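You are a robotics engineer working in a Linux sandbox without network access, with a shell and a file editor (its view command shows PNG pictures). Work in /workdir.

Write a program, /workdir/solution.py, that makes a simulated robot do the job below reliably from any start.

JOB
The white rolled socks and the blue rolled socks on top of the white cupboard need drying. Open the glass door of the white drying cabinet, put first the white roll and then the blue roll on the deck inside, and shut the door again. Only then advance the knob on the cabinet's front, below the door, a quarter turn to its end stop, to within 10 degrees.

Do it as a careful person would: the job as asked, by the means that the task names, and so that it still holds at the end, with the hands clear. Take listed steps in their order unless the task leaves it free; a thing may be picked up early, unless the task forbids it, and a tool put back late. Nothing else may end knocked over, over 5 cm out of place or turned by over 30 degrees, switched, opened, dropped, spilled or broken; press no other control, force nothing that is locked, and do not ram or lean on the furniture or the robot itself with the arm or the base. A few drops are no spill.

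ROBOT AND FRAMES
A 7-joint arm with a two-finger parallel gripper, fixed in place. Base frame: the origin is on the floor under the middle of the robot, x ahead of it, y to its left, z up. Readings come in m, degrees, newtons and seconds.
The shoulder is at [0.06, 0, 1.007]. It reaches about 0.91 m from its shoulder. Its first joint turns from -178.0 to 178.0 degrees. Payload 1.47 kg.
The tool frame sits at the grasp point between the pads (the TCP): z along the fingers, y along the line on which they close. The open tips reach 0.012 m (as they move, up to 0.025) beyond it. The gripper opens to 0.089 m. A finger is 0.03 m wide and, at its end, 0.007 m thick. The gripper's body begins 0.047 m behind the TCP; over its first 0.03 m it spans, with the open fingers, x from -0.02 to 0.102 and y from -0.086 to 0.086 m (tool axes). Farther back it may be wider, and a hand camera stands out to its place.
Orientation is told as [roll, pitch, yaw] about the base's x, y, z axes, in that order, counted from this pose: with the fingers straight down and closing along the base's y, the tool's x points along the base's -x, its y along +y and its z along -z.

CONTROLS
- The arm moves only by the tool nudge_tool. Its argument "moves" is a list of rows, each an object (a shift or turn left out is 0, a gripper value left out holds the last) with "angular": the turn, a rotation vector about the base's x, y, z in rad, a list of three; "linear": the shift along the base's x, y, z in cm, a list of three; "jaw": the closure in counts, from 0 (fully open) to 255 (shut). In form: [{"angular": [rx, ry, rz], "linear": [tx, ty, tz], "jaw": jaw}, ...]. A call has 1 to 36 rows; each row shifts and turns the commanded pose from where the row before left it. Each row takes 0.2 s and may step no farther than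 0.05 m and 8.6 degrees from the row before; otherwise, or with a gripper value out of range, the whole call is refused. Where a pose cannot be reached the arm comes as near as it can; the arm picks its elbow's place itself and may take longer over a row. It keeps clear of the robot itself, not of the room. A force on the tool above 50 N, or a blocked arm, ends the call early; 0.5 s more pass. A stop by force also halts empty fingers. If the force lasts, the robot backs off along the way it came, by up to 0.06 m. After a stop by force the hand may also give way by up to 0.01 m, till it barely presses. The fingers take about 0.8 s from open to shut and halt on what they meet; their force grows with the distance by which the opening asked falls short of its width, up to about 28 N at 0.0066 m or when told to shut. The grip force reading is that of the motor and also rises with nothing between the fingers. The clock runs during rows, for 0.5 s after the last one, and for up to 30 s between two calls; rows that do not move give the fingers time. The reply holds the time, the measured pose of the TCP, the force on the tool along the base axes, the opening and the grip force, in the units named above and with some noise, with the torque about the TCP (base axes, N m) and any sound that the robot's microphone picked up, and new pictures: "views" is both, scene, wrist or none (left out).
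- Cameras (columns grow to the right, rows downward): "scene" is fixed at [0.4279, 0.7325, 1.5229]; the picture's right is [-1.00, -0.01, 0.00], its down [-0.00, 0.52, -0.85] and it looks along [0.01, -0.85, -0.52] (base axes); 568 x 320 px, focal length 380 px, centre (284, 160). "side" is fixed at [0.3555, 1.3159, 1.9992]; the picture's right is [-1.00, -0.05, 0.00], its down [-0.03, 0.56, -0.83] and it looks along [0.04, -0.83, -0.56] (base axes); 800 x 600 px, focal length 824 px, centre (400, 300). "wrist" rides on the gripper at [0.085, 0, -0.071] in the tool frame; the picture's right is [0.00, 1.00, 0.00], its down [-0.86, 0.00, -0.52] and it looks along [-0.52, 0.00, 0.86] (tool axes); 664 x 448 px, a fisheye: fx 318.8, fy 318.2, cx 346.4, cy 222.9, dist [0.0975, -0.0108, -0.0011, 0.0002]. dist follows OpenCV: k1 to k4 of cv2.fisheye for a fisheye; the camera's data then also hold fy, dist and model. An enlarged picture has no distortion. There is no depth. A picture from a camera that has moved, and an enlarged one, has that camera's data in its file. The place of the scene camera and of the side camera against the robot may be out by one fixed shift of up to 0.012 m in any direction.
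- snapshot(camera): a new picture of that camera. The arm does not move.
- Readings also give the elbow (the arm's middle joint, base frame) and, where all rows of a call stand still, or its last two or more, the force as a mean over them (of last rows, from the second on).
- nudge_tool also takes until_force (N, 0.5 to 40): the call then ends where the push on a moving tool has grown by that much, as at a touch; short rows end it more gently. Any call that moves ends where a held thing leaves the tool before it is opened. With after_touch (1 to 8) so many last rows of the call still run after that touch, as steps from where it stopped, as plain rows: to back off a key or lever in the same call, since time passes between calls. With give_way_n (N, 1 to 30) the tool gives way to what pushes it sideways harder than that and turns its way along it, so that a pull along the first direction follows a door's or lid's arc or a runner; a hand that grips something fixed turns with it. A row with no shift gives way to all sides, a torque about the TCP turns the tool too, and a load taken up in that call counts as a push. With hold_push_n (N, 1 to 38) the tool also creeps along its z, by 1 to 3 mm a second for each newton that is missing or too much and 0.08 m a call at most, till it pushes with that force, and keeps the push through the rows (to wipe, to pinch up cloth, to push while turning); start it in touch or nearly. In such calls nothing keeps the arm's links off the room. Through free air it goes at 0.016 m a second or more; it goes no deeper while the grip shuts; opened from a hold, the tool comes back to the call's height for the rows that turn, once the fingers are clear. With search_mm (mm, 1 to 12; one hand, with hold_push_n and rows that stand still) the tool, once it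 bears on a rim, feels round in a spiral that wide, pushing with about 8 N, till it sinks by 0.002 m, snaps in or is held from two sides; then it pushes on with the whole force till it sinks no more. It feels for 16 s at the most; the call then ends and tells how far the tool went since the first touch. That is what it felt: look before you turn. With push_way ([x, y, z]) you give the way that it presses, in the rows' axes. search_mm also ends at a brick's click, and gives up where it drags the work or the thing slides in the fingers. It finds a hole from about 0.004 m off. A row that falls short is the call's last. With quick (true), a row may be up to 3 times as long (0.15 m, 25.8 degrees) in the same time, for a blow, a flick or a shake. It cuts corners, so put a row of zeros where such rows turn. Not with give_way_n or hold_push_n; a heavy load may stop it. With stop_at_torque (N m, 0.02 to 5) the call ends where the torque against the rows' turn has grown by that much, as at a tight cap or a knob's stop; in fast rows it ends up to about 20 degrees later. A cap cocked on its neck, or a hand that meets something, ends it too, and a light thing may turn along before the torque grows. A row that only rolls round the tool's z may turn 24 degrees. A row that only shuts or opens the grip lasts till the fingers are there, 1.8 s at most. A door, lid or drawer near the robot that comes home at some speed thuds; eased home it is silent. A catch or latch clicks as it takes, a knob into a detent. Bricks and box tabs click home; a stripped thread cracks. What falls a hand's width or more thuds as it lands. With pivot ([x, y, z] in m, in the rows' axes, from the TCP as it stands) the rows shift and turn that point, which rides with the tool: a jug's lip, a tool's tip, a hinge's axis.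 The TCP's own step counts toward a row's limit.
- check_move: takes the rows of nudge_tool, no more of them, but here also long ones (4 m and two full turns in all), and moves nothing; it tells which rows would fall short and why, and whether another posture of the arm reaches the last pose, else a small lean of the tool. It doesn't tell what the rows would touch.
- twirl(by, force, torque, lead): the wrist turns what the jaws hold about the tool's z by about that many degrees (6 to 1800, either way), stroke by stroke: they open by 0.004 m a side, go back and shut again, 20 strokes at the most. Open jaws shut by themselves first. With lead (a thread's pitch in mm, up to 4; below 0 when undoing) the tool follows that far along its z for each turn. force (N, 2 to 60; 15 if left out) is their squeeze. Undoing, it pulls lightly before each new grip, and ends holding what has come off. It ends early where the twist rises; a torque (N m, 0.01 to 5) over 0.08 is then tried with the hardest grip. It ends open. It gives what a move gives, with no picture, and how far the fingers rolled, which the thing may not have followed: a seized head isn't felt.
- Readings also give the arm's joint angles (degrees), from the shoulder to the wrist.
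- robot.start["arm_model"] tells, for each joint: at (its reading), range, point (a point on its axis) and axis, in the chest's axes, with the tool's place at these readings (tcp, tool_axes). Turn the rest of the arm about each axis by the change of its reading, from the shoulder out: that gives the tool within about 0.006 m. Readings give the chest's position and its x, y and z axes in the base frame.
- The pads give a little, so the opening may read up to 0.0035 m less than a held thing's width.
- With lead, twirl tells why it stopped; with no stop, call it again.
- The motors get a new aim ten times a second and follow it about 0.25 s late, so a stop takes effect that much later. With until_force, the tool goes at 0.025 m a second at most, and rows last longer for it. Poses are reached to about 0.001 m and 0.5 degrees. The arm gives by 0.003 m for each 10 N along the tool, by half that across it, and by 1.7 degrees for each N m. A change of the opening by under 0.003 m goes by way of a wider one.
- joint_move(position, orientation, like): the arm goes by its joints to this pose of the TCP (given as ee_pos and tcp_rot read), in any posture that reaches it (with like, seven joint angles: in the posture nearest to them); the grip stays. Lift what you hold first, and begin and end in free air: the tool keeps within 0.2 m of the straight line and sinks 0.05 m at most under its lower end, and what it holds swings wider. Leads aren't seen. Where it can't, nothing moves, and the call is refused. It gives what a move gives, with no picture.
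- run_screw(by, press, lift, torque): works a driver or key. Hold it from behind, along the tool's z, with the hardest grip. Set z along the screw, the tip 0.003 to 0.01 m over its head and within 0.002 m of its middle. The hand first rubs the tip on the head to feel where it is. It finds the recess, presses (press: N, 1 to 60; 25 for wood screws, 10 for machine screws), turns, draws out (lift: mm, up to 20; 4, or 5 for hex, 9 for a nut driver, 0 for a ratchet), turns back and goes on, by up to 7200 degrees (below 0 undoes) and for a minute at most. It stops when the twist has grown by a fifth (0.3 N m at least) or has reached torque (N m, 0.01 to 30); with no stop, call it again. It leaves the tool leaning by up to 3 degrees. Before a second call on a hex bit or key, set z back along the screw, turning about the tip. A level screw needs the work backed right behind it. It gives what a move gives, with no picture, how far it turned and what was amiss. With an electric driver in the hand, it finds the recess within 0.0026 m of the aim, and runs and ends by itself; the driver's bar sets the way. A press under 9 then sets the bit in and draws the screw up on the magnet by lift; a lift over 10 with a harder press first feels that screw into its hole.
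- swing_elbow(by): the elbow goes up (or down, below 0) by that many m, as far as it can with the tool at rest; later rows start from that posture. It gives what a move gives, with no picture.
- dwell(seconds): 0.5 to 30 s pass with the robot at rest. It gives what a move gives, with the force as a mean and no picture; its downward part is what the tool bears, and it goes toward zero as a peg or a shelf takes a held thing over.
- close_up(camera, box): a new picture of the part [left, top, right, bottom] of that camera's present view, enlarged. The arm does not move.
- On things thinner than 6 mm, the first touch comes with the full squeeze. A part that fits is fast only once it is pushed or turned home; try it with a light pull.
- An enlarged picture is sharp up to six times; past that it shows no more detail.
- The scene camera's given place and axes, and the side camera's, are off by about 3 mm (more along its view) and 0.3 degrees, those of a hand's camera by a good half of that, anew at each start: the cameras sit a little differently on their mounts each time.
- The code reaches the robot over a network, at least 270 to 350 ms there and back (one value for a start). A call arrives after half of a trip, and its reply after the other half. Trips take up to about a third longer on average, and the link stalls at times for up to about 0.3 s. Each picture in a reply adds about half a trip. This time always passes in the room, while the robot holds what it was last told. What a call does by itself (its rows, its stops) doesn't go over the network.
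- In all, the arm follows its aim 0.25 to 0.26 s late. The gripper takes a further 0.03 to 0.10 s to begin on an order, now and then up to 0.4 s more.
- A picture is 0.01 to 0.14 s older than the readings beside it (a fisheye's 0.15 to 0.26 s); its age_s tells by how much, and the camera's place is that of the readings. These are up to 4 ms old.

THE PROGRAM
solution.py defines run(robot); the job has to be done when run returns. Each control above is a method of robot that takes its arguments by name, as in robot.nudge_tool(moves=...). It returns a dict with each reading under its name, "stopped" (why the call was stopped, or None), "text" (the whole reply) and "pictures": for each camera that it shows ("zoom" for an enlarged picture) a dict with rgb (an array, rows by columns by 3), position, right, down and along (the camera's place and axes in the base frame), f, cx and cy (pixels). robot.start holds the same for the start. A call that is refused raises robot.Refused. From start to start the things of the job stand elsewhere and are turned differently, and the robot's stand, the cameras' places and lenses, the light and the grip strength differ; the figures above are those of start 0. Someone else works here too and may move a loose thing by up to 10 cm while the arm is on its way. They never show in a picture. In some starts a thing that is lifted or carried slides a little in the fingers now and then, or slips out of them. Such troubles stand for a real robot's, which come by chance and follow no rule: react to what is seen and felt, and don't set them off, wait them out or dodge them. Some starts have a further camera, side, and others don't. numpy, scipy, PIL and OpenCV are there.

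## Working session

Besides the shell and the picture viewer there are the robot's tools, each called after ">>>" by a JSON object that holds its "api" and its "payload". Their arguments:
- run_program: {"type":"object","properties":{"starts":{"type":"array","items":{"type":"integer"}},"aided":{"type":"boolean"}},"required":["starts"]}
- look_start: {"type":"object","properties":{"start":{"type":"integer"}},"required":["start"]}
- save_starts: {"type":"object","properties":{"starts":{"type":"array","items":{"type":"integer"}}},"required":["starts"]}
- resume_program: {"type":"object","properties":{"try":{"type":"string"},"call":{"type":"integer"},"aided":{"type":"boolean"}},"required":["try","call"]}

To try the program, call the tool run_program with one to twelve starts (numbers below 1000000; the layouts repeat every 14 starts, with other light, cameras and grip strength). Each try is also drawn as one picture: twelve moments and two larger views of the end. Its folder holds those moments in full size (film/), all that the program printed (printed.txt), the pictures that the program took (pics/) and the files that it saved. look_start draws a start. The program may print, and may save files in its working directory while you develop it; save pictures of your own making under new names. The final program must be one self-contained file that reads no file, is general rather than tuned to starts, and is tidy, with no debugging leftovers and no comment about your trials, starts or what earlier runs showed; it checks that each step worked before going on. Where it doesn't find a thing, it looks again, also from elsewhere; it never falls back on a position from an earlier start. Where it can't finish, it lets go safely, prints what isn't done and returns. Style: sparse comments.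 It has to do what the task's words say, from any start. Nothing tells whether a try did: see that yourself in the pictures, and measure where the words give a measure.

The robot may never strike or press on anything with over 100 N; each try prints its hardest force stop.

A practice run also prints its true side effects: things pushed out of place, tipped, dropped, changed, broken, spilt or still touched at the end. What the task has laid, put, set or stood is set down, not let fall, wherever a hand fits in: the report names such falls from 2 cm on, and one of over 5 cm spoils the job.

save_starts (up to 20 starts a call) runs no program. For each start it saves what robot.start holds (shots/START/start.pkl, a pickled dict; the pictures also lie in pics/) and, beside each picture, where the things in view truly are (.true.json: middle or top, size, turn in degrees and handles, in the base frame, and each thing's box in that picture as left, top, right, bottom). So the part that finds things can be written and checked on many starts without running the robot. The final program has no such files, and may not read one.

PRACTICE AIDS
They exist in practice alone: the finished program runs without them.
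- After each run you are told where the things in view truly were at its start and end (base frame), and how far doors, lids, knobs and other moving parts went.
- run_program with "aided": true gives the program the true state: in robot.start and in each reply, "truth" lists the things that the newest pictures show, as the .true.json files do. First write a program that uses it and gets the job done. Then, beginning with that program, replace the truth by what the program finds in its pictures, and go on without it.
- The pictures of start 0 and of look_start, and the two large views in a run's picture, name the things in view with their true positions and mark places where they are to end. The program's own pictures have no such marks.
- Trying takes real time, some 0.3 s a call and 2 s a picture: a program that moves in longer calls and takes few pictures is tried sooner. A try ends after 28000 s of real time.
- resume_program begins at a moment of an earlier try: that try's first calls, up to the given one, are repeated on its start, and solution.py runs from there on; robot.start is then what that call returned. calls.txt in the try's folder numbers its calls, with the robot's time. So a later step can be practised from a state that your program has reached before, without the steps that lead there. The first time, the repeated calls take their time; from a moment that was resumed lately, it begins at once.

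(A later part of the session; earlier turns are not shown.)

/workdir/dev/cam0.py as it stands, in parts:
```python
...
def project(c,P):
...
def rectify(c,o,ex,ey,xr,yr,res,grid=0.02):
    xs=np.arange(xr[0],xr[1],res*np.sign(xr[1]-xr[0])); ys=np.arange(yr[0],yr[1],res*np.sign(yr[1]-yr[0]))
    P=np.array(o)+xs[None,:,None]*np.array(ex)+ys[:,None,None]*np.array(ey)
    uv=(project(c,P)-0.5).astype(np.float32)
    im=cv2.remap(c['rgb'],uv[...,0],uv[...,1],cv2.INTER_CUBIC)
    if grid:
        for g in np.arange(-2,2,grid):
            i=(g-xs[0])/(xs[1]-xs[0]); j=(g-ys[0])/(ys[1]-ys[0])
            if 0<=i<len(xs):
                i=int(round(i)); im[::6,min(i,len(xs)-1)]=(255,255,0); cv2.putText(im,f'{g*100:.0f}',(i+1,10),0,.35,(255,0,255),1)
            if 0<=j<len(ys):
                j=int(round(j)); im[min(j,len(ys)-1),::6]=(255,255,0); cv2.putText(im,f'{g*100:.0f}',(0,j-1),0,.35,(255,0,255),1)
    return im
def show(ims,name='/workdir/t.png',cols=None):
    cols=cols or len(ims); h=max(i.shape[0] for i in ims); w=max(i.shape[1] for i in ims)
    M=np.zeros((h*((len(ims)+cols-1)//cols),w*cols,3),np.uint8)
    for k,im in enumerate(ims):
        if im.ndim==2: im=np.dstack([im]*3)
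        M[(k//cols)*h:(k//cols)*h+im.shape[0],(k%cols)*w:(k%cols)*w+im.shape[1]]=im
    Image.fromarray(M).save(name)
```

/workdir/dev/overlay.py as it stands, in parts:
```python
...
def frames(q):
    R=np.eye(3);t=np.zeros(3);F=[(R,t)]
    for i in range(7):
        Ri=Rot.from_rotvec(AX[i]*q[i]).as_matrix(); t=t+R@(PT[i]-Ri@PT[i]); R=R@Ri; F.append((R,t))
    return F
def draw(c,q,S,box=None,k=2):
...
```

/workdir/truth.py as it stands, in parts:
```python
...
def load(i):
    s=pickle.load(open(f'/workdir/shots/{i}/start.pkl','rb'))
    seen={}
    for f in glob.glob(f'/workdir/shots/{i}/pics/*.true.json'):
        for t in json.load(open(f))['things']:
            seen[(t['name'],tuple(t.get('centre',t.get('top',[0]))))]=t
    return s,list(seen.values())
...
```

```bash
cd /workdir; ls runs; cat runs/005_start0/printed.txt | cut -c1-200
```

```text
003_start0
004_start0
005_start0
0 [-37.   2.  -3.  80. -12. 112. 153.] [ 3.1 -0.2 -3.2  0.3  0.2 -0.2 -0.1] None 1.3 1
1 [-36.  -3.   5.  79. -26. 110. 134.] [ 7.6  0.2 -7.3 -0.2 -0.4  0.2  0.4] None 4.5 4
   nudge [ 4. -1.  6. 10.  3. -6. 40.] [ 0.3 -0.4 -0.1  0.3 -0.1 -0.1 -0. ] None 7.4
2 [-30.  -5.  13.  98. -37. 112. 166.] [ 7.4 -0.  -6.9  0.1 -0.4  0.2  0.2] None 8.7 7
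3 [-34.  -5.  -3. 103.  -8. 132. 162.] [ 2.  -0.1 -1.8  0.1 -0.2 -0.1  0. ] None 12.1 10
   nudge [ -6.   4.  -9.  26.   1. -25. -13.] [ 0.2  0.2 -0.3 -0.   0.1  0.1  0.2] None 15.0
4 [-21.  -3. -32. 136.  60. 112. 104.] [ 1.  -0.  -0.9 -0.1 -0.2 -0.1  0.1] None 17.4 13
5 [-44.  -6. -13. 137.  61. 108. 122.] [ 2.7 -0.1 -2.6  0.  -0.2 -0.3  0.1] None 20.6 16
   nudge [ -3.  13.  -4. -16. -22.  15.  12.] [ 0.3  0.1 -0.5 -0.1  0.3  0.2  0. ] None 23.6
6 [-53.   9. -33. 129.  30. 123. 148.] [-0.8  0.   0.9 -0.1 -0.   0.1  0.2] None 25.8 19
7 [-55.   9. -28. 121.  29. 125. 166.] [ 3.7  0.5 -4.1 -0.   0.3  0.5 -0.7] None 29.8 23
   nudge [ -4.  -2.  -3.  16.  11. -13. -24.] [ 0.5 -0.1 -0.3 -0.  -0.1 -0.4  0.1] None 32.6
8 [-39.  12. -35. 146.  67. 106. 145.] [-0.   0.3  0.2 -0.3 -0.1  0.3 -0.1] None 34.3 25
9 [  13.   17. -108.  130.   89.  123.   52.] [ 0.3 -0.4 -0.1  0.  -0.1 -0.2 -0.1] None 39.0 29
   nudge [ 13.  29. -24. -13. -10.   3.  -4.] [ 0.5 -0.3 -0.3  0.2 -0.1 -0.5  0.2] None 41.8
10 [  35.   38. -118.  131.   69.  112.   54.] [-0.  -0.6  0.2  0.2  0.  -0.2 -0. ] None 43.2 32
11 [  35.   41. -118.  137.   96.   90.   30.] [ 0.4 -0.8 -0.  -0.1 -0.4 -0.6 -0.1] None 46.4 35
   nudge [ 10.  10. -16.  13.   8.   2.   6.] [ 0.2  0.1 -0.2  0.1  0.   0.1  0. ] None 49.3
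12 [  12.   50. -114.  120.   74.  113.   86.] [ 1.6 -2.4  0.1  0.3 -1.3 -2.4  0.6] None 51.3 39
13 [  17.   60. -119.  110.   71.  105.  116.] [ 0.6 -1.   0.4 -0.1 -1.  -0.9  0.5] None 54.7 43
   nudge [ 27.  14. -16.  23. -19.  12. -13.] [ 0.5 -0.2 -0.3  0.3  0.2 -0.6  0.4] None 57.7
14 [  48.   82. -137.  111.   43.  111.   96.] [ 1.5 -1.2  0.8  0.5 -1.  -1.5  1.1] None 59.9 46
15 [  43.   77. -145.  120.   65.  114.  112.] [ 5.3 -3.6  1.5  0.6 -3.3 -5.2  2.2] None 64.0 50
   nudge [ -3.  -2.   6.  -2.   1. -11. -18.] [ 0.3 -0.3  0.1 -0.2 -0.3 -0.2  0.2] None 66.8
16 [  45.   69. -150.  116.   48.   53.  128.] [-0.4  0.  -0.2 -0.2  0.4  0.5 -0.6] None 68.7 53
17 [  33.   83. -159.  110.   39.   68.  137.] [ 4.1 -1.4  1.5  0.7 -4.  -2.6  2.5] None 72.0 57
   nudge [-11. -13.  14. -46. -10.  29.   5.] [ 0.  -0.   0.3 -0.2 -0.6 -0.1  0.3] None 74.8
18 [  39.   71. -151.   69.   26.   90.  152.] [ 0.9 -0.4  0.9  0.1 -1.1 -0.5  0.8] None 76.2 60
19 [  28.   81. -144.   83.    3.   94.  133.] [ 0.2  0.1  0.1  0.1 -0.2 -0.1  0.1] None 79.4 64
   nudge [-10.   8.  10.   1.   0.  -3.   6.] [ 0.1 -0.3  0.3 -0.2 -0.3  0.2  0.3] None 82.2
20 [  33.  103. -153.   96.  -21.   90.  139.] [ 22.6 -18.9  24.3  -3.  -25.8  15.6  19.1] None 84.4 67
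21 [  51.   84. -131.   93.  -49.   95.  119.] [ 11.1 -71.2  68.6   0.4 -82.   66.   -0. ] None 88.8 71
   nudge [ -3.   8.  13.   7.  21.  -5. -11.] [-0.3  0.4  0.5 -0.4  0.1  0.2  0.1] None 91.8
refused [  59.   21.  -50.  101. -110.  156.  108.] [  57.    8.  -42.   90. -100.  164.  110.] it found no way there; nothing moved
23 [  61.   21.  -61.   92. -115.  150.   87.] [-1.   0.1  1.  -0.5 -0.1  0.3 -0.3] None 93.6 74
   nudge [ 25.  -1. -38.  20. -29. -11. -19.] [ 1.3  0.9 -1.4  0.6  1.2 -0.7  0.9] None 96.5
24 [  97.   20.  -81.  116. -137.  141.   49.] [ 0.1  1.3 -0.6 -0.4  2.  -0.9  1.2] None 97.9 76
25 [  92.    7.  -65.  130. -146.  149.   38.] [-1.5 -0.8  1.7  0.4 -1.1  0.3 -0.7] None 101.1 79
   nudge [-40. -36.  31.  33. -19. -10.  11.] [-7.1  3.5  8.2 -0.3  8.1  0.1  6.2] None 104.0
26 [  27.  -16.   12.  119. -134.  151.   17.] [-2.2 -0.1  2.1 -0.3  1.2 -0.5  0.5] None 105.9 82
27 [  29.  -16.   16.  122. -150.  151.   12.] [-3.  -0.2  2.7 -0.2  1.5 -0.3  1. ] None 109.0 85
   nudge [  3.  20.   0. -19.  23.   7.   5.] [-0.9  0.1  0.8  0.2  0.2 -0.1  0.1] None 111.8
28 [ 44.  -3.  23. 121. -69. 133.  -0.] [-6.2 -0.4  6.1  0.3  0.3 -0.4 -0.2] None 114.0 88
29 [ 22.  -2.  20. 105. -60. 119.  -8.] [ 4.   0.1 -3.7 -0.1 -0.1  0.3 -0. ] None 117.9 92
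   nudge [-8. 19. -2. -6. 17. -5. 35.] [-3.2  0.4  3.6 -0.3 -0.5  0.7  0.5] None 121.5
30 [ 19.  11.  18. 110. -59. 112.  39.] [ 2.4 -0.3 -2.8  0.   0.4 -0.6 -0.1] None 123.0 94
31 [ 20.   7.   9. 114. -64.  93.  31.] [-3.1  0.4  3.2 -0.5  0.   0.8  0.1] None 126.2 98
   nudge [  4. -36. -16.  28.   4. -45. -32.] [ 3.7 -0.4 -3.3  0.2 -1.9  0.7  0.6] None 129.1
32 [  14.    5.   -3.  105. -121.  -22. -106.] [ 1.5 -0.1 -1.7  0.3  1.  -0.1 -1.2] None 132.2 101
33 [  25.    3.  -14.  113. -138.  -29.  -95.] [-7.1 -0.4  7.4  0.4 -0.7  0.7  0.4] None 135.3 104
   nudge [ 19. -28. -24.  37.  31.  11. -59.] [ 8.9 -1.1 -7.2 -2.6 -9.8  3.3  9.6] None 138.3
34 [  42.  -26.   -9.  144. -123.    2. -106.] [-1.   0.1  0.9 -0.3 -2.  -0.3  2.5] None 140.3 106
35 [  46.  -28.  -25.  146. -109.    5. -132.] [-2.5  0.6  2.1 -0.4 -0.8 -1.2  1.6] None 143.6 109
   nudge [ -6.  12.   0. -11.  21. -11. -15.] [-1.7  0.6  1.5 -0.7 -2.5 -0.8  2.7] None 146.5
36 [  34.   -4.  -10.  127.  -43.  -30. -157.] [ 0.6 -0.1 -0.3  0.4  1.1  0.1 -1. ] None 148.4 112
37 [  35.   10.  -18.  128.  -20.  -22. -110.] [-0.2  0.   0.4  0.2  0.5 -0.3 -0.5] None 152.1 115
   nudge [-62.  20.  78. -28. -16.  42.   1.] [-1.2  0.8  1.5 -0.3 -1.6  0.7  1. ] None 155.0
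38 [ -13.   38.   47.   89.  -44.   26. -113.] [-0.9  0.6  1.1  0.1 -1.  -0.1  0.3] None 156.3 117
39 [-25.  36.  61.  90. -51.  31. -98.] [ 0.7 -1.  -1.4  0.3  1.7 -0.6 -0.8] None 159.6 120
   nudge [-18.  -7.   2.  18. -15. -25. -17.] [-0.3  0.2  0.1  0.1  0.8 -0.4 -0.8] None 162.4
40 [-61.  15.  70. 122. -65.  -4. -32.] [-0.1 -0.3  0.2  0.2  0.8 -0.2 -0.7] None 165.1 123
41 [-61.  24.  63. 118. -53.  24. -35.] [-0.1 -0.4 -0.3  0.3  1.3 -0.8 -1.1] None 168.4 126
   nudge [  2.   3.  11.  -2.   9.  17. -13.] [ 0.4  0.1 -0.2 -0.2 -0.6  0.2  0.8] None 171.3
42 [-57.  23. 104. 113. -56.  56. -18.] [ 0.1 -0.1 -0.1 -0.1  0.3  0.2 -0.4] None 172.9 128
43 [-62.  24. 113. 104. -34.  63.   9.] [ 0.5  0.9  0.1  0.2 -1.2  0.3  0.9] None 176.3 132
   nudge [-12.  -4.  19.  -2. -12.  20.  19.] [ 0.9  0.6 -0.4  0.1 -0.5  0.4  0.3] None 179.2
44 [-63.  16. 122.  93. -48.  64.  35.] [ 2.4  0.7 -1.5 -0.3 -1.2  0.9  0.5] None 180.6 134
45 [-81.   4.  97. 106. -19. 117.  76.] [ 3.2  1.6 -2.4 -0.2 -0.6  0.6  1.3] None 184.6 137
   nudge [-16.  22.  42.  16. -26.  22.  32.] [ 0.6  0.3 -0.3 -0.1 -0.2  0.3  0.1] None 187.4
46 [-86.  28. 152. 119. -44. 136.  86.] [ 4.   1.1 -2.4 -0.2 -0.3  1.4  1.7] None 189.1 139
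47 [-76.  42. 126. 118. -35. 133. 125.] [-1.  -1.1  0.3  0.1  0.2 -0.6 -1. ] None 192.6 143
   nudge [ 12. -17.  -4. -13.  12.  10.  -8.] [-0.3 -0.1  0.3  0.  -0.  -0.1 -0.2] None 195.4
48 [-64.  19. 110.  81.  41. 121.  48.] [-2.4 -2.1  0.1 -0.5  1.6  1.3 -1.5] None 197.9 145
49 [-59.  31. 103.  78.  73. 134.   6.] [ 0.1  1.1  1.2  0.1 -1.2 -1.1  0.3] None 201.4 149
   nudge [ 48.   3. -23.  -4.  -9.  -3.  28.] [ 0.3  0.5  0.3 -0.1 -0.2 -0.3  0.4] None 204.5
50 [ -2.  36.  58.  86.   3. 148. -12.] [-0.2  0.4  0.4 -0.   0.1  0.   0.4] None 206.7 152
51 [-14.  31.  75.  78.   5. 138.   6.] [ 0.7 -1.  -1.5 -0.2  0.5  0.1 -1.1] None 209.8 155
   nudge [  6.   4. -15. -35. -13.  14.  15.] [ 0.9 -0.  -1.8 -0.4  0.5  0.1 -0.3] None 212.7
52 [ 42.   0.   0. 101.  29. 140. -20.] [-5.8  0.1  5.9  0.1  0.3  0.1  0.3] None 214.9 158
53 [ 45. -17. -24. 100.  57. 133. -12.] [-1.6  0.1  1.2 -0.2 -0.   0.3 -0.3] None 218.3 162
   nudge [  1.  20.  -4. -10.  -9.   3. -51.] [-1.1  0.3  0.9 -0.1  0.2  0.2 -0.1] None 221.1
54 [ 34.   2. -29. 101.  25. 141. -95.] [ 2.2  0.  -2.3  0.2  0.1  0.1 -0.3] None 222.8 165
55 [ 39.   4. -42. 103.  25. 148. -95.] [-6.8 -0.6  7.   0.2  0.3 -0.4  0.9] None 225.8 169
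   nudge [  3.  20.  -4. -23. -31.  13.  -5.] [ 6.1  1.8 -8.   0.2 -1.4 -0.1 -4.9] None 228.9
56 [  24.   35.   -9.   76.  -20.  165. -138.] [-1.2 -0.   1.5 -0.   0.8  0.2  1.5] None 230.7 172
refused [  23.   35.   -7.   76.  -19.  165. -136.] [  41.   24.  -28.   62.  -29.  162. -163.] it found no way there; nothing moved
58 [  18.   16.   -7.   75.  -34.  159. -147.] [-3.3  0.   4.1 -0.3  0.3  0.6  1.3] None 234.4 176
59 [  25.    5.   -3.   70.    5.  168. -138.] [-3.  -0.   3.3 -0.1  0.4  0.   1. ] None 238.1 180
   nudge [  7.  -2.  10.   9. -15. -26. -11.] [-0.4  0.3  0.4 -0.2 -0.   0.1 -0.3] None 241.0
60 [  20.    3.    7.   68.  -17.   80. -144.] [ 2.2  0.4 -2.3 -0.6  0.1  0.5 -0.2] None 243.2 184
61 [  30.   10.    2.   67.  -24.   75. -142.] [-3.8  0.1  4.6 -0.1 -1.   0.5  0.7] None 246.4 187
   nudge [ 13.  -1.   3.  -7. -20.  40.  16.] [-0.5 -0.5  0.5  0.6 -0.1 -0.5 -0.2] None 249.3
62 [  42.    9.   -2.   52.  -46.  148. -164.] [-7.   0.   9.  -0.2 -1.3  0.6  1.1] None 251.1 189
63 [  15.   18.   13.   48.  -57.  116. -161.] [ 0.9  0.2 -1.4 -0.3  0.4  0.1 -0.3] None 254.5 193
   nudge [ -0. -10.  -2.   2.   0.  14.  -2.] [-0.1 -0.5 -0.2  0.6  0.5 -0.4  0.5] None 257.4
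refused [  16.    8.   10.   49.  -56.  130. -163.] [  29.    8.   26.   73. -109.  120. -164.] it found no way there; nothing moved
65 [  20.   14.   -4.   57.  -43.  103. -146.] [-0.1  0.5  0.1 -0.7 -0.2  0.6  0. ] None 259.3 196
   nudge [ 14. -11.   8.  30. -24.  12.  38.] [-0.8 -0.4  1.   0.3 -0.2 -0.2 -0.2] None 262.2
66 [  19.    2.   25.   96.  -42.  134. -120.] [ 17.4  -0.3 -17.7   0.5   0.1  -0.6  -0.3] None 263.8 199
67 [ 35.  13.  18. 109. -37. 145. -95.] [-0.7 -0.1  0.9  0.3 -0.2  0.  -0.1] None 267.1 202
   nudge [ -2.  22.   0.  -8.   0. -15.  -3.] [-0.3  0.4  0.3 -0.5  0.1  0.5  0.5] None 270.0
68 [  31.   23.   22.  101.  -51.  127. -106.] [ 0.7 -0.2 -1.  -0.   0.3 -0.2 -0.1] None 271.3 205
69 [  29.   21.   22.  102.  -51.  141. -102.] [-0.3 -0.2  0.3  0.3 -0.  -0.1 -0.1] None 274.4 208
   nudge [ -2.  -9.  -1.   8. -45. -17. -40.] [ 0.8  0.1 -0.8 -0.2  0.1  0.1 -0.1] None 277.2
```

```bash
cd /workdir/dev; cat > carve.py <<'E'
from overlay import *
from scipy import ndimage as ni
D=pickle.load(open('/workdir/runs/005_start0/carve.pkl','rb'))
views=[]
for k in (1,2):
    ims=np.array([cv2.GaussianBlur(d[k]['rgb'],(0,0),.7) for d in D]).astype(np.float32)
    # background: darker-percentile over the views
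    lum=ims.sum(-1); idx=np.argsort(lum,0)[int(len(D)*.3)]
    bg=np.take_along_axis(ims,idx[None,...,None],0)[0]
    for d,im in zip(D,ims):
        s=im.sum(-1); sb=bg.sum(-1); ch=im[...,2]/(im[...,0]+1)
        fg=((s>sb*1.16+8)|((ch>.915)&(s>230))|((s<sb*.5)))
        fg=ni.binary_closing(ni.binary_opening(fg),iterations=2)
        views.append((d[0],d[k],fg))
show([views[i][2].astype(np.uint8)*200 for i in (0,5,12)]+[views[i][1]['rgb'] for i in (0,5,12)],cols=3)
pickle.dump(views,open('/tmp/views.pkl','wb'))
E
timeout 300 python3 carve.py
```

```text
(no output)
```

View /workdir/t.png

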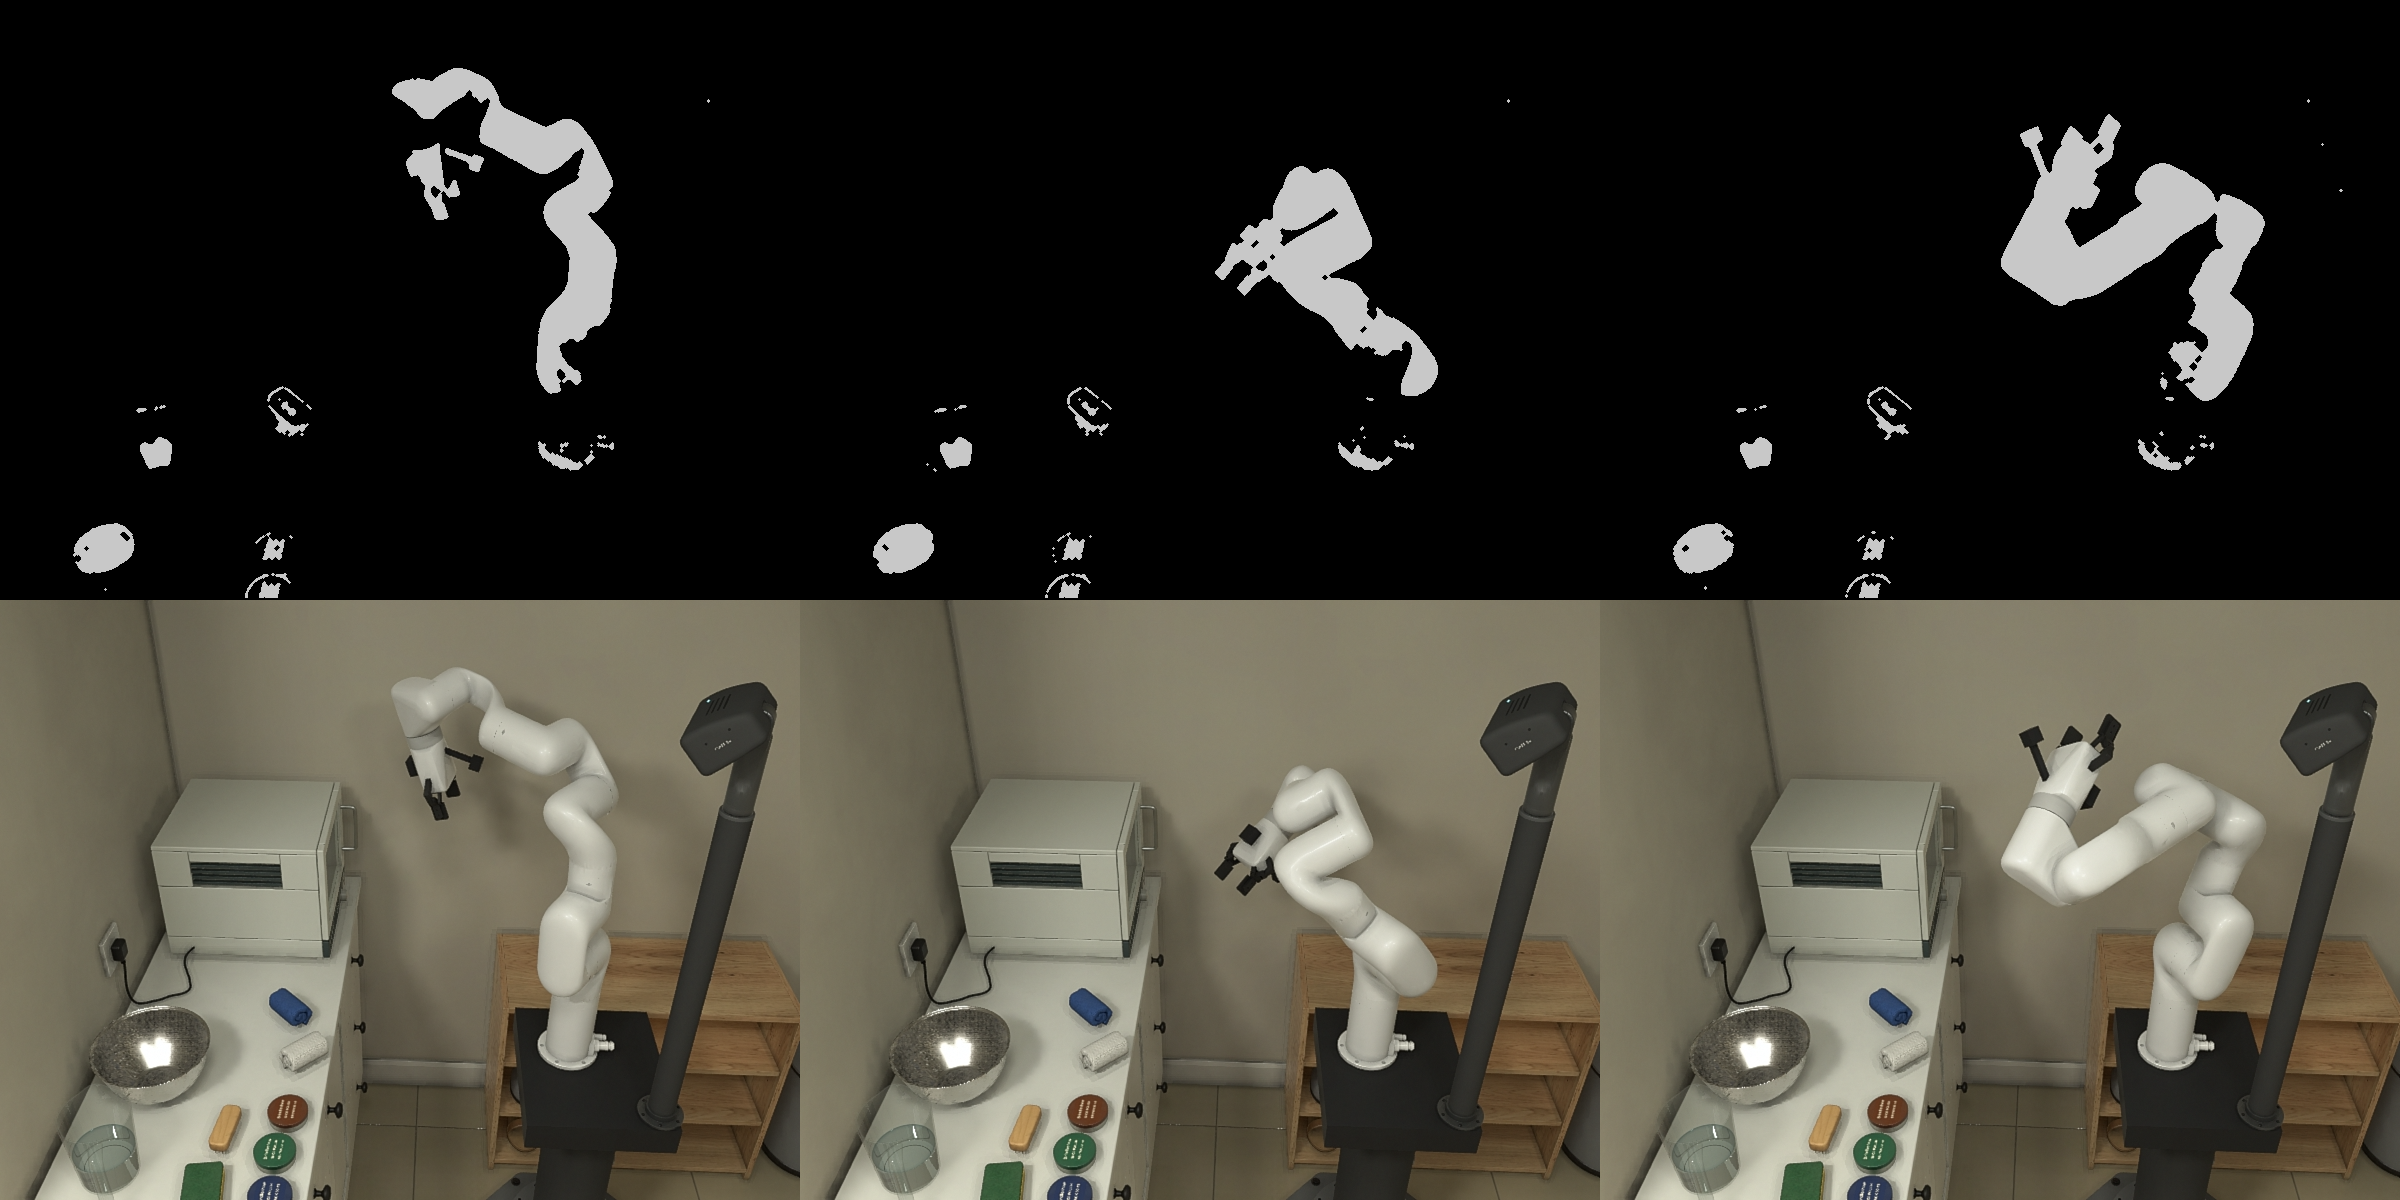

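```bash
cd /workdir/dev; cat > carve2.py <<'E'
from overlay import *
views=pickle.load(open('/tmp/views.pkl','rb'))
res=.005
def vote(l,P,shift,vs):
    acc=np.zeros(len(P)); n=np.zeros(len(P))
    for q,c,fg in vs:
        R,t=frames(np.radians(q))[l]; uv=project(c,P@R.T+t-shift); i=np.floor(uv).astype(int)
        ok=(i[:,0]>=0)&(i[:,0]<fg.shape[1])&(i[:,1]>=0)&(i[:,1]<fg.shape[0])
        acc[ok]+=fg[i[ok,1],i[ok,0]]; n+=ok
    return acc/np.maximum(n,1)
def grid(lo,hi,res): 
    ax=[np.arange(a,b,res) for a,b in zip(lo,hi)]; return np.stack(np.meshgrid(*ax,indexing='ij'),-1),ax
side=views[:len(views)//2]
cam=np.array([-.041-.085,0,1.8894-.071])
G,_=grid(cam-.012,cam+.0121,.004); G=G.reshape(-1,3)
fing=np.array([[-.041+dx,sy*.05,1.8894+dz] for dx in(-.012,0,.012) for sy in(-1,1) for dz in(-.02,-.01,0,.009)])
best=max(((vote(7,np.r_[G[::5],fing,fing],np.array([a,0,b]),side).mean(),a,b) for a in np.arange(-.016,.017,.002) for b in np.arange(-.016,.017,.002)))
print(best); shift=np.array([best[1],0,best[2]])
boxes={2:([-.04,-.1,.92],[.16,.17,1.26]),3:([-.03,-.16,1.16],[.2,.1,1.39]),4:([-.05,-.17,1.22],[.2,.09,1.54]),5:([-.05,-.15,1.42],[.12,.09,1.72]),6:([-.12,-.1,1.55],[.11,.1,1.76]),7:([-.17,-.11,1.72],[.04,.11,1.93])}
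ims=[]
for l,(lo,hi) in boxes.items():
    r=.0025 if l==7 else .004
    G,ax=grid(lo,hi,r); V=vote(l,G.reshape(-1,3),shift,side).reshape(G.shape[:3]); np.save(f'/tmp/V{l}.npy',V)
    for a,name in((1,0),(0,1)):
        im=np.clip((V.max(a).T[::-1]-.5)*2,0,1)**2*255; k=5 if l==7 else 6
        im=cv2.cvtColor(cv2.resize(im.astype(np.uint8),None,fx=k,fy=k,interpolation=cv2.INTER_LINEAR),cv2.COLOR_GRAY2RGB)
        for g in np.arange(-.2,.2,.02):
            i=int((g-ax[name][0])/r*k+k/2)
            if 0<=i<im.shape[1]: im[::5,i]=(255,0,0); cv2.putText(im,f'{g*100:.0f}',(i,10),0,.35,(0,255,255),1)
        for g in np.arange(.9,2,.02):
            j=int((ax[2][-1]-g)/r*k+k/2)
            if 0<=j<im.shape[0]: im[j,::5]=(255,0,0); cv2.putText(im,f'{g*100:.0f}',(0,j),0,.35,(0,255,255),1)
        cv2.putText(im,f'L{l} '+'xy'[name],(30,30),0,.6,(0,255,0),2); ims.append(im)
show(ims,cols=4)
E
timeout 500 python3 carve2.py
```

```text
(np.float64(0.7526547526547527), np.float64(0.0020000000000000018), np.float64(-0.002))
```

View /workdir/t.png

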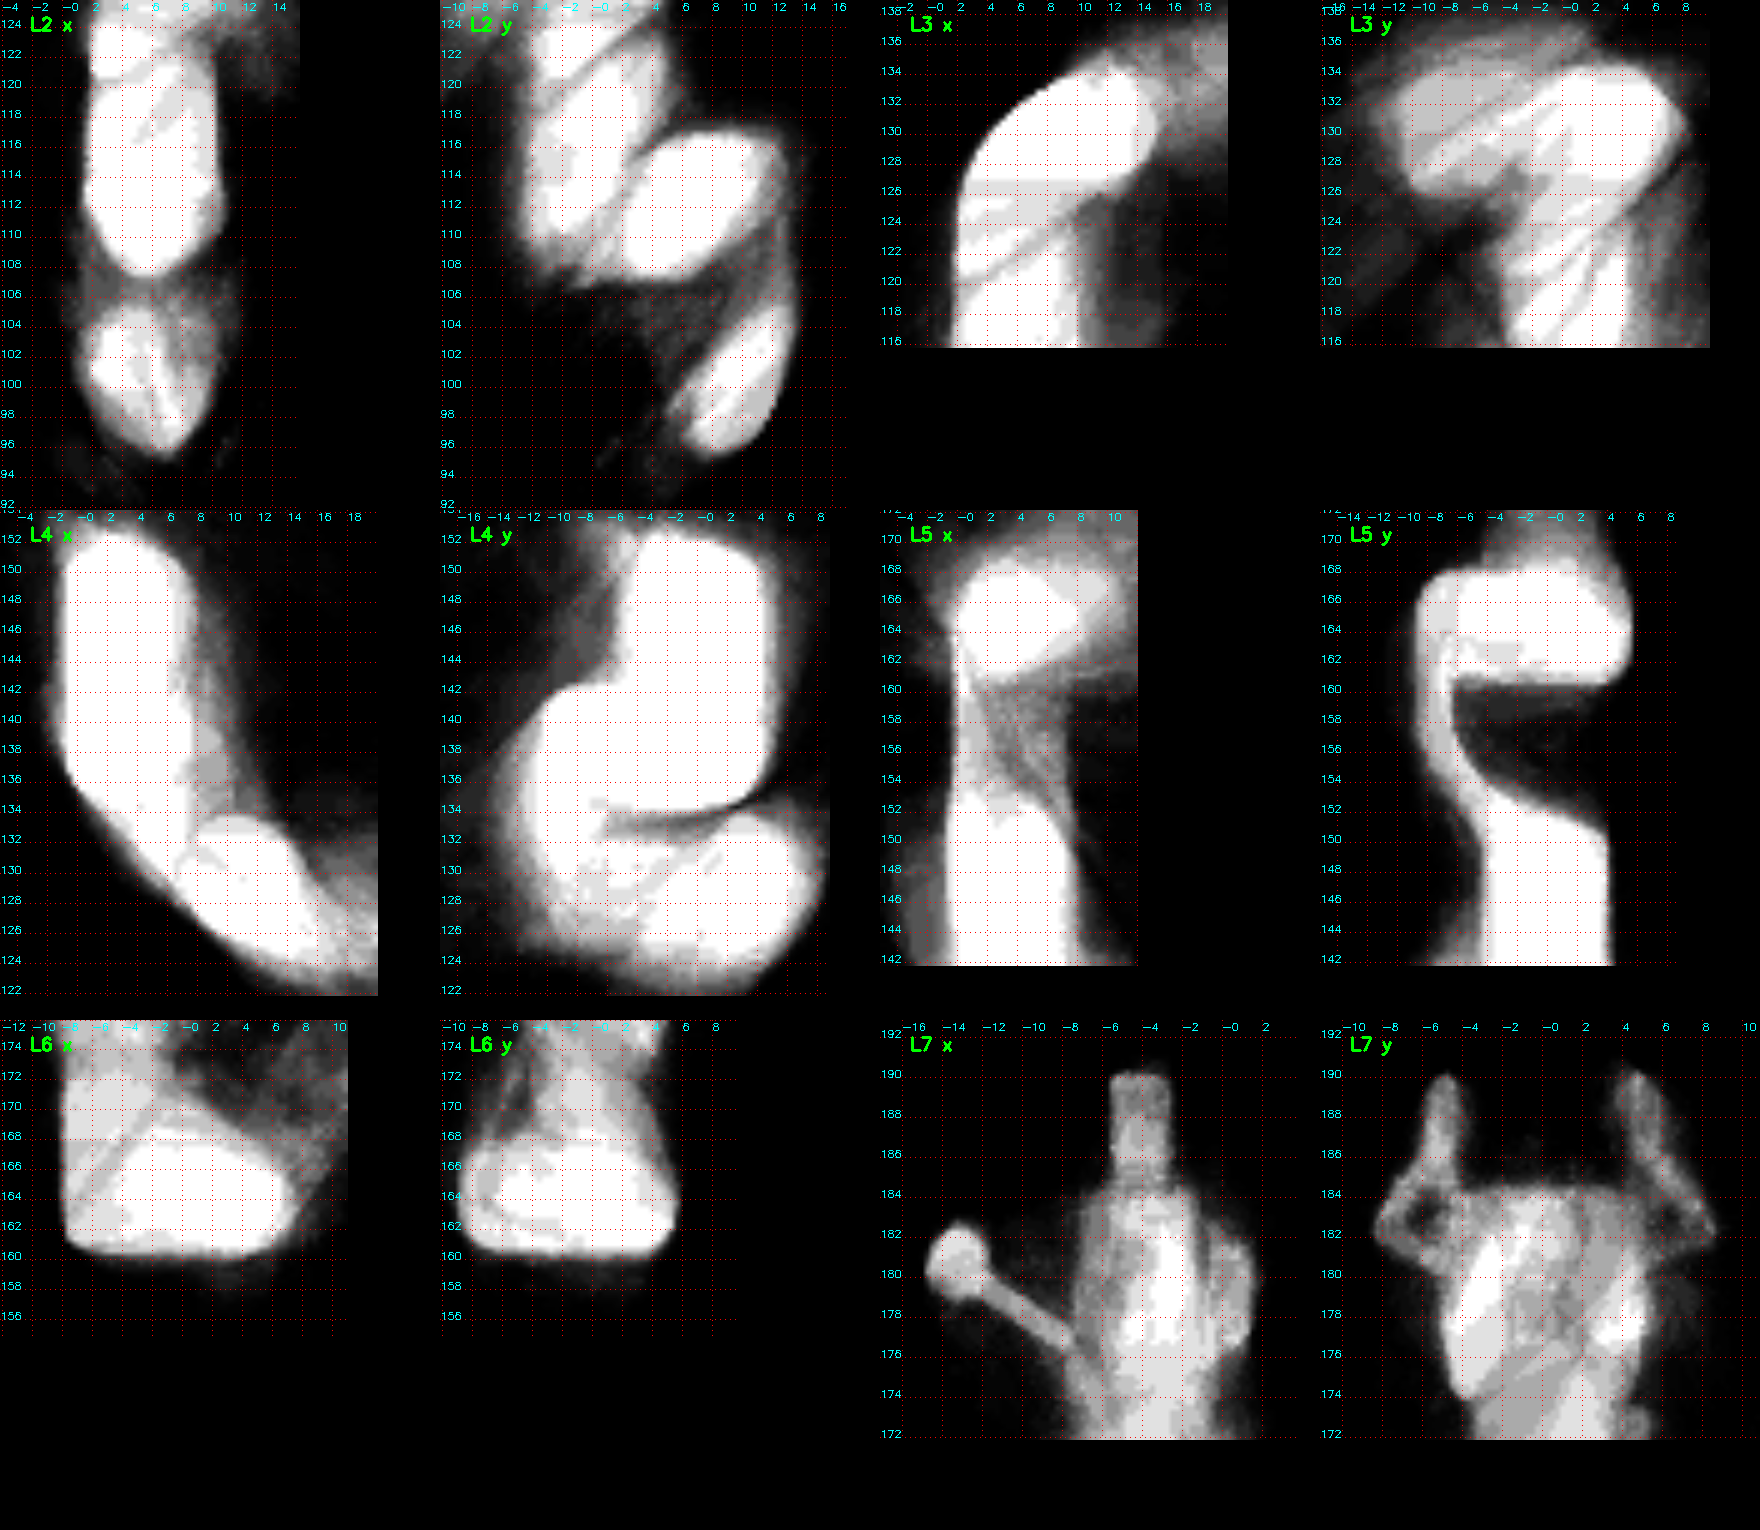

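```bash
cd /workdir/dev; cat > ov2.py <<'E'
from overlay import *
S=[(0,.06,0,.79,.055),(0,.06,0,.86,.052),(1,.06,0,.93,.052),(1,.06,0,1.007,.06),
(2,.06,.085,1.007,.052),(2,.06,.085,1.065,.052),(2,.06,.082,1.12,.052),(2,.06,.035,1.12,.05),(2,.06,0,1.125,.05),(2,.06,0,1.18,.047),
(3,.06,0,1.23,.046),(3,.072,.02,1.275,.048),(3,.1125,.035,1.3,.047),(3,.1125,-.01,1.3,.045),
(4,.1125,-.05,1.3,.045),(4,.1125,-.09,1.3,.043),(4,.075,-.092,1.34,.044),(4,.035,-.085,1.385,.047),(4,.035,-.04,1.385,.047),(4,.035,0,1.385,.048),(4,.035,0,1.43,.046),(4,.035,0,1.475,.046),
(5,.035,-.025,1.505,.042),(5,.035,-.06,1.545,.04),(5,.035,-.068,1.595,.04),(5,.035,-.06,1.6426,.043),
(6,.035,-.02,1.6426,.043),(6,.035,.018,1.6426,.044),(6,0,0,1.65,.05),(6,-.041,0,1.638,.048),(6,-.041,0,1.68,.044),(6,-.041,0,1.72,.042)]
H=[(0,s*.017,z,.038) for s in(-1,1) for z in(-.13,-.105,-.082)]+[(.092,0,-.082,.022),(.062,0,-.108,.012),(-.04,0,-.085,.022),(-.04,0,-.11,.022)]+[(0,s*y,z,.016) for s in(-1,1) for y,z in((.05,0),(.055,-.03),(.072,-.065))]
S+=[(7,-.041-x,-y,1.8894+z,r) for x,y,z,r in H]
S=np.array(S); L=S[:,0].astype(int)
def cen(q):
    F=frames(q); return np.array([F[l][0]@p+F[l][1] for l,p in zip(L,S[:,1:4])])
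if __name__=='__main__':
    D=pickle.load(open('/workdir/runs/005_start0/carve.pkl','rb'))
    ims=[draw(D[i][1],D[i][0],[(int(s[0]),*s[1:]) for s in S],k=1.5) for i in (3,10,17,24)]
    s,_=load(11); ims.append(rectify(s['pictures']['wrist'],[0,0,.74],[1,0,0],[0,1,0],(-.3,.3),(.3,-.3),.001,.05))
    s,_=load(0); ims.append(rectify(s['pictures']['side'],[0,0,.74],[1,0,0],[0,1,0],(-.3,.3),(.3,-.3),.001,.05))
    ims.append(rectify(s['pictures']['side'],[0,.17,0],[1,0,0],[0,0,1],(-.35,.25),(1.8,.7),.0015,.05))
    s,_=load(2); ims.append(rectify(s['pictures']['side'],[0,.17,0],[1,0,0],[0,0,1],(-.35,.25),(1.8,.7),.0015,.05))
    show(ims,cols=4)
    jl,nl=pickle.load(open('/workdir/runs/005_start0/logs.pkl','rb'))
    def selfd(q):
        C=cen(q); d=np.linalg.norm(C[:,None]-C,axis=-1)-S[:,4][:,None]-S[:,4]
        d[~((L[:,None]+2<L)|((L[:,None]==5)&(L==7)))]=9; i,j=np.unravel_index(d.argmin(),d.shape); return round(d.min(),3),L[i],L[j],round((C[L>2,2]-S[L>2,4]).min(),2)
    rows=[(np.degrees(abs(g-w)).max(),w,q) for q,w,g in jl]+[(999,np.radians(w),np.radians(q)) for q,w in (([59,21,-50,101,-110,156,108],[57,8,-42,90,-100,164,110]),([23,35,-7,76,-19,165,-136],[41,24,-28,62,-29,162,-163]),([16,8,10,49,-56,130,-163],[29,8,26,73,-109,120,-164]))]+[(70,np.radians([-19,-10,-138,91,20,-24,-7]),np.radians([7,18,-143,95,8,48,-133]))]
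    for e,w,q in sorted(rows,key=lambda r:-r[0])[:10]: print(round(e),np.degrees(w).round(0),[float(x) for x in selfd(w)],cen(w)[[13,26,-1]].round(2).tolist())
    print(sorted(float(selfd(w)[0]) for e,w,q in rows if e<10)[:12])
E
timeout 200 python3 ov2.py
```

```text
999 [  57.    8.  -42.   90. -100.  164.  110.] [-0.032, 4.0, 7.0, 1.18] [[0.14, 0.04, 1.29], [0.47, 0.15, 1.35], [0.32, 0.04, 1.34]]
999 [  41.   24.  -28.   62.  -29.  162. -163.] [-0.02, 4.0, 7.0, 1.16] [[0.2, 0.08, 1.26], [0.52, 0.18, 1.38], [0.41, 0.12, 1.2]]
999 [  29.    8.   26.   73. -109.  120. -164.] [0.063, 5.0, 7.0, 1.18] [[0.13, 0.06, 1.29], [0.31, 0.32, 1.44], [0.49, 0.19, 1.41]]
82 [  51.   84. -131.   93.  -49.   95.  119.] [0.068, 5.0, 7.0, 0.98] [[0.27, 0.2, 1.08], [0.5, 0.08, 1.32], [0.33, -0.01, 1.37]]
70 [ -19.  -10. -138.   91.   20.  -24.   -7.] [0.066, 5.0, 7.0, 1.18] [[-0.04, 0.01, 1.29], [-0.37, -0.12, 1.31], [-0.55, -0.07, 1.4]]
26 [  33.  103. -153.   96.  -21.   90.  139.] [0.071, 5.0, 7.0, 0.9] [[0.32, 0.15, 0.99], [0.5, 0.09, 1.29], [0.34, -0.02, 1.34]]
18 [  19.    2.   25.   96.  -42.  134. -120.] [0.061, 5.0, 7.0, 1.11] [[0.12, 0.03, 1.3], [0.37, 0.28, 1.34], [0.41, 0.16, 1.14]]
9 [  42.    9.   -2.   52.  -46.  148. -164.] [0.016, 4.0, 7.0, 1.18] [[0.14, 0.06, 1.29], [0.33, 0.22, 1.54], [0.38, 0.17, 1.32]]
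8 [-36.  -3.   5.  79. -26. 110. 134.] [0.07, 5.0, 7.0, 1.18] [[0.09, -0.03, 1.3], [0.35, -0.19, 1.47], [0.35, -0.21, 1.27]]
7 [  25.    3.  -14.  113. -138.  -29.  -95.] [0.062, 5.0, 7.0, 0.97] [[0.13, 0.01, 1.3], [0.46, 0.1, 1.23], [0.44, 0.22, 1.03]]
[0.006, 0.01, 0.013, 0.016, 0.033, 0.04, 0.047, 0.048, 0.049, 0.049, 0.05, 0.053]
```

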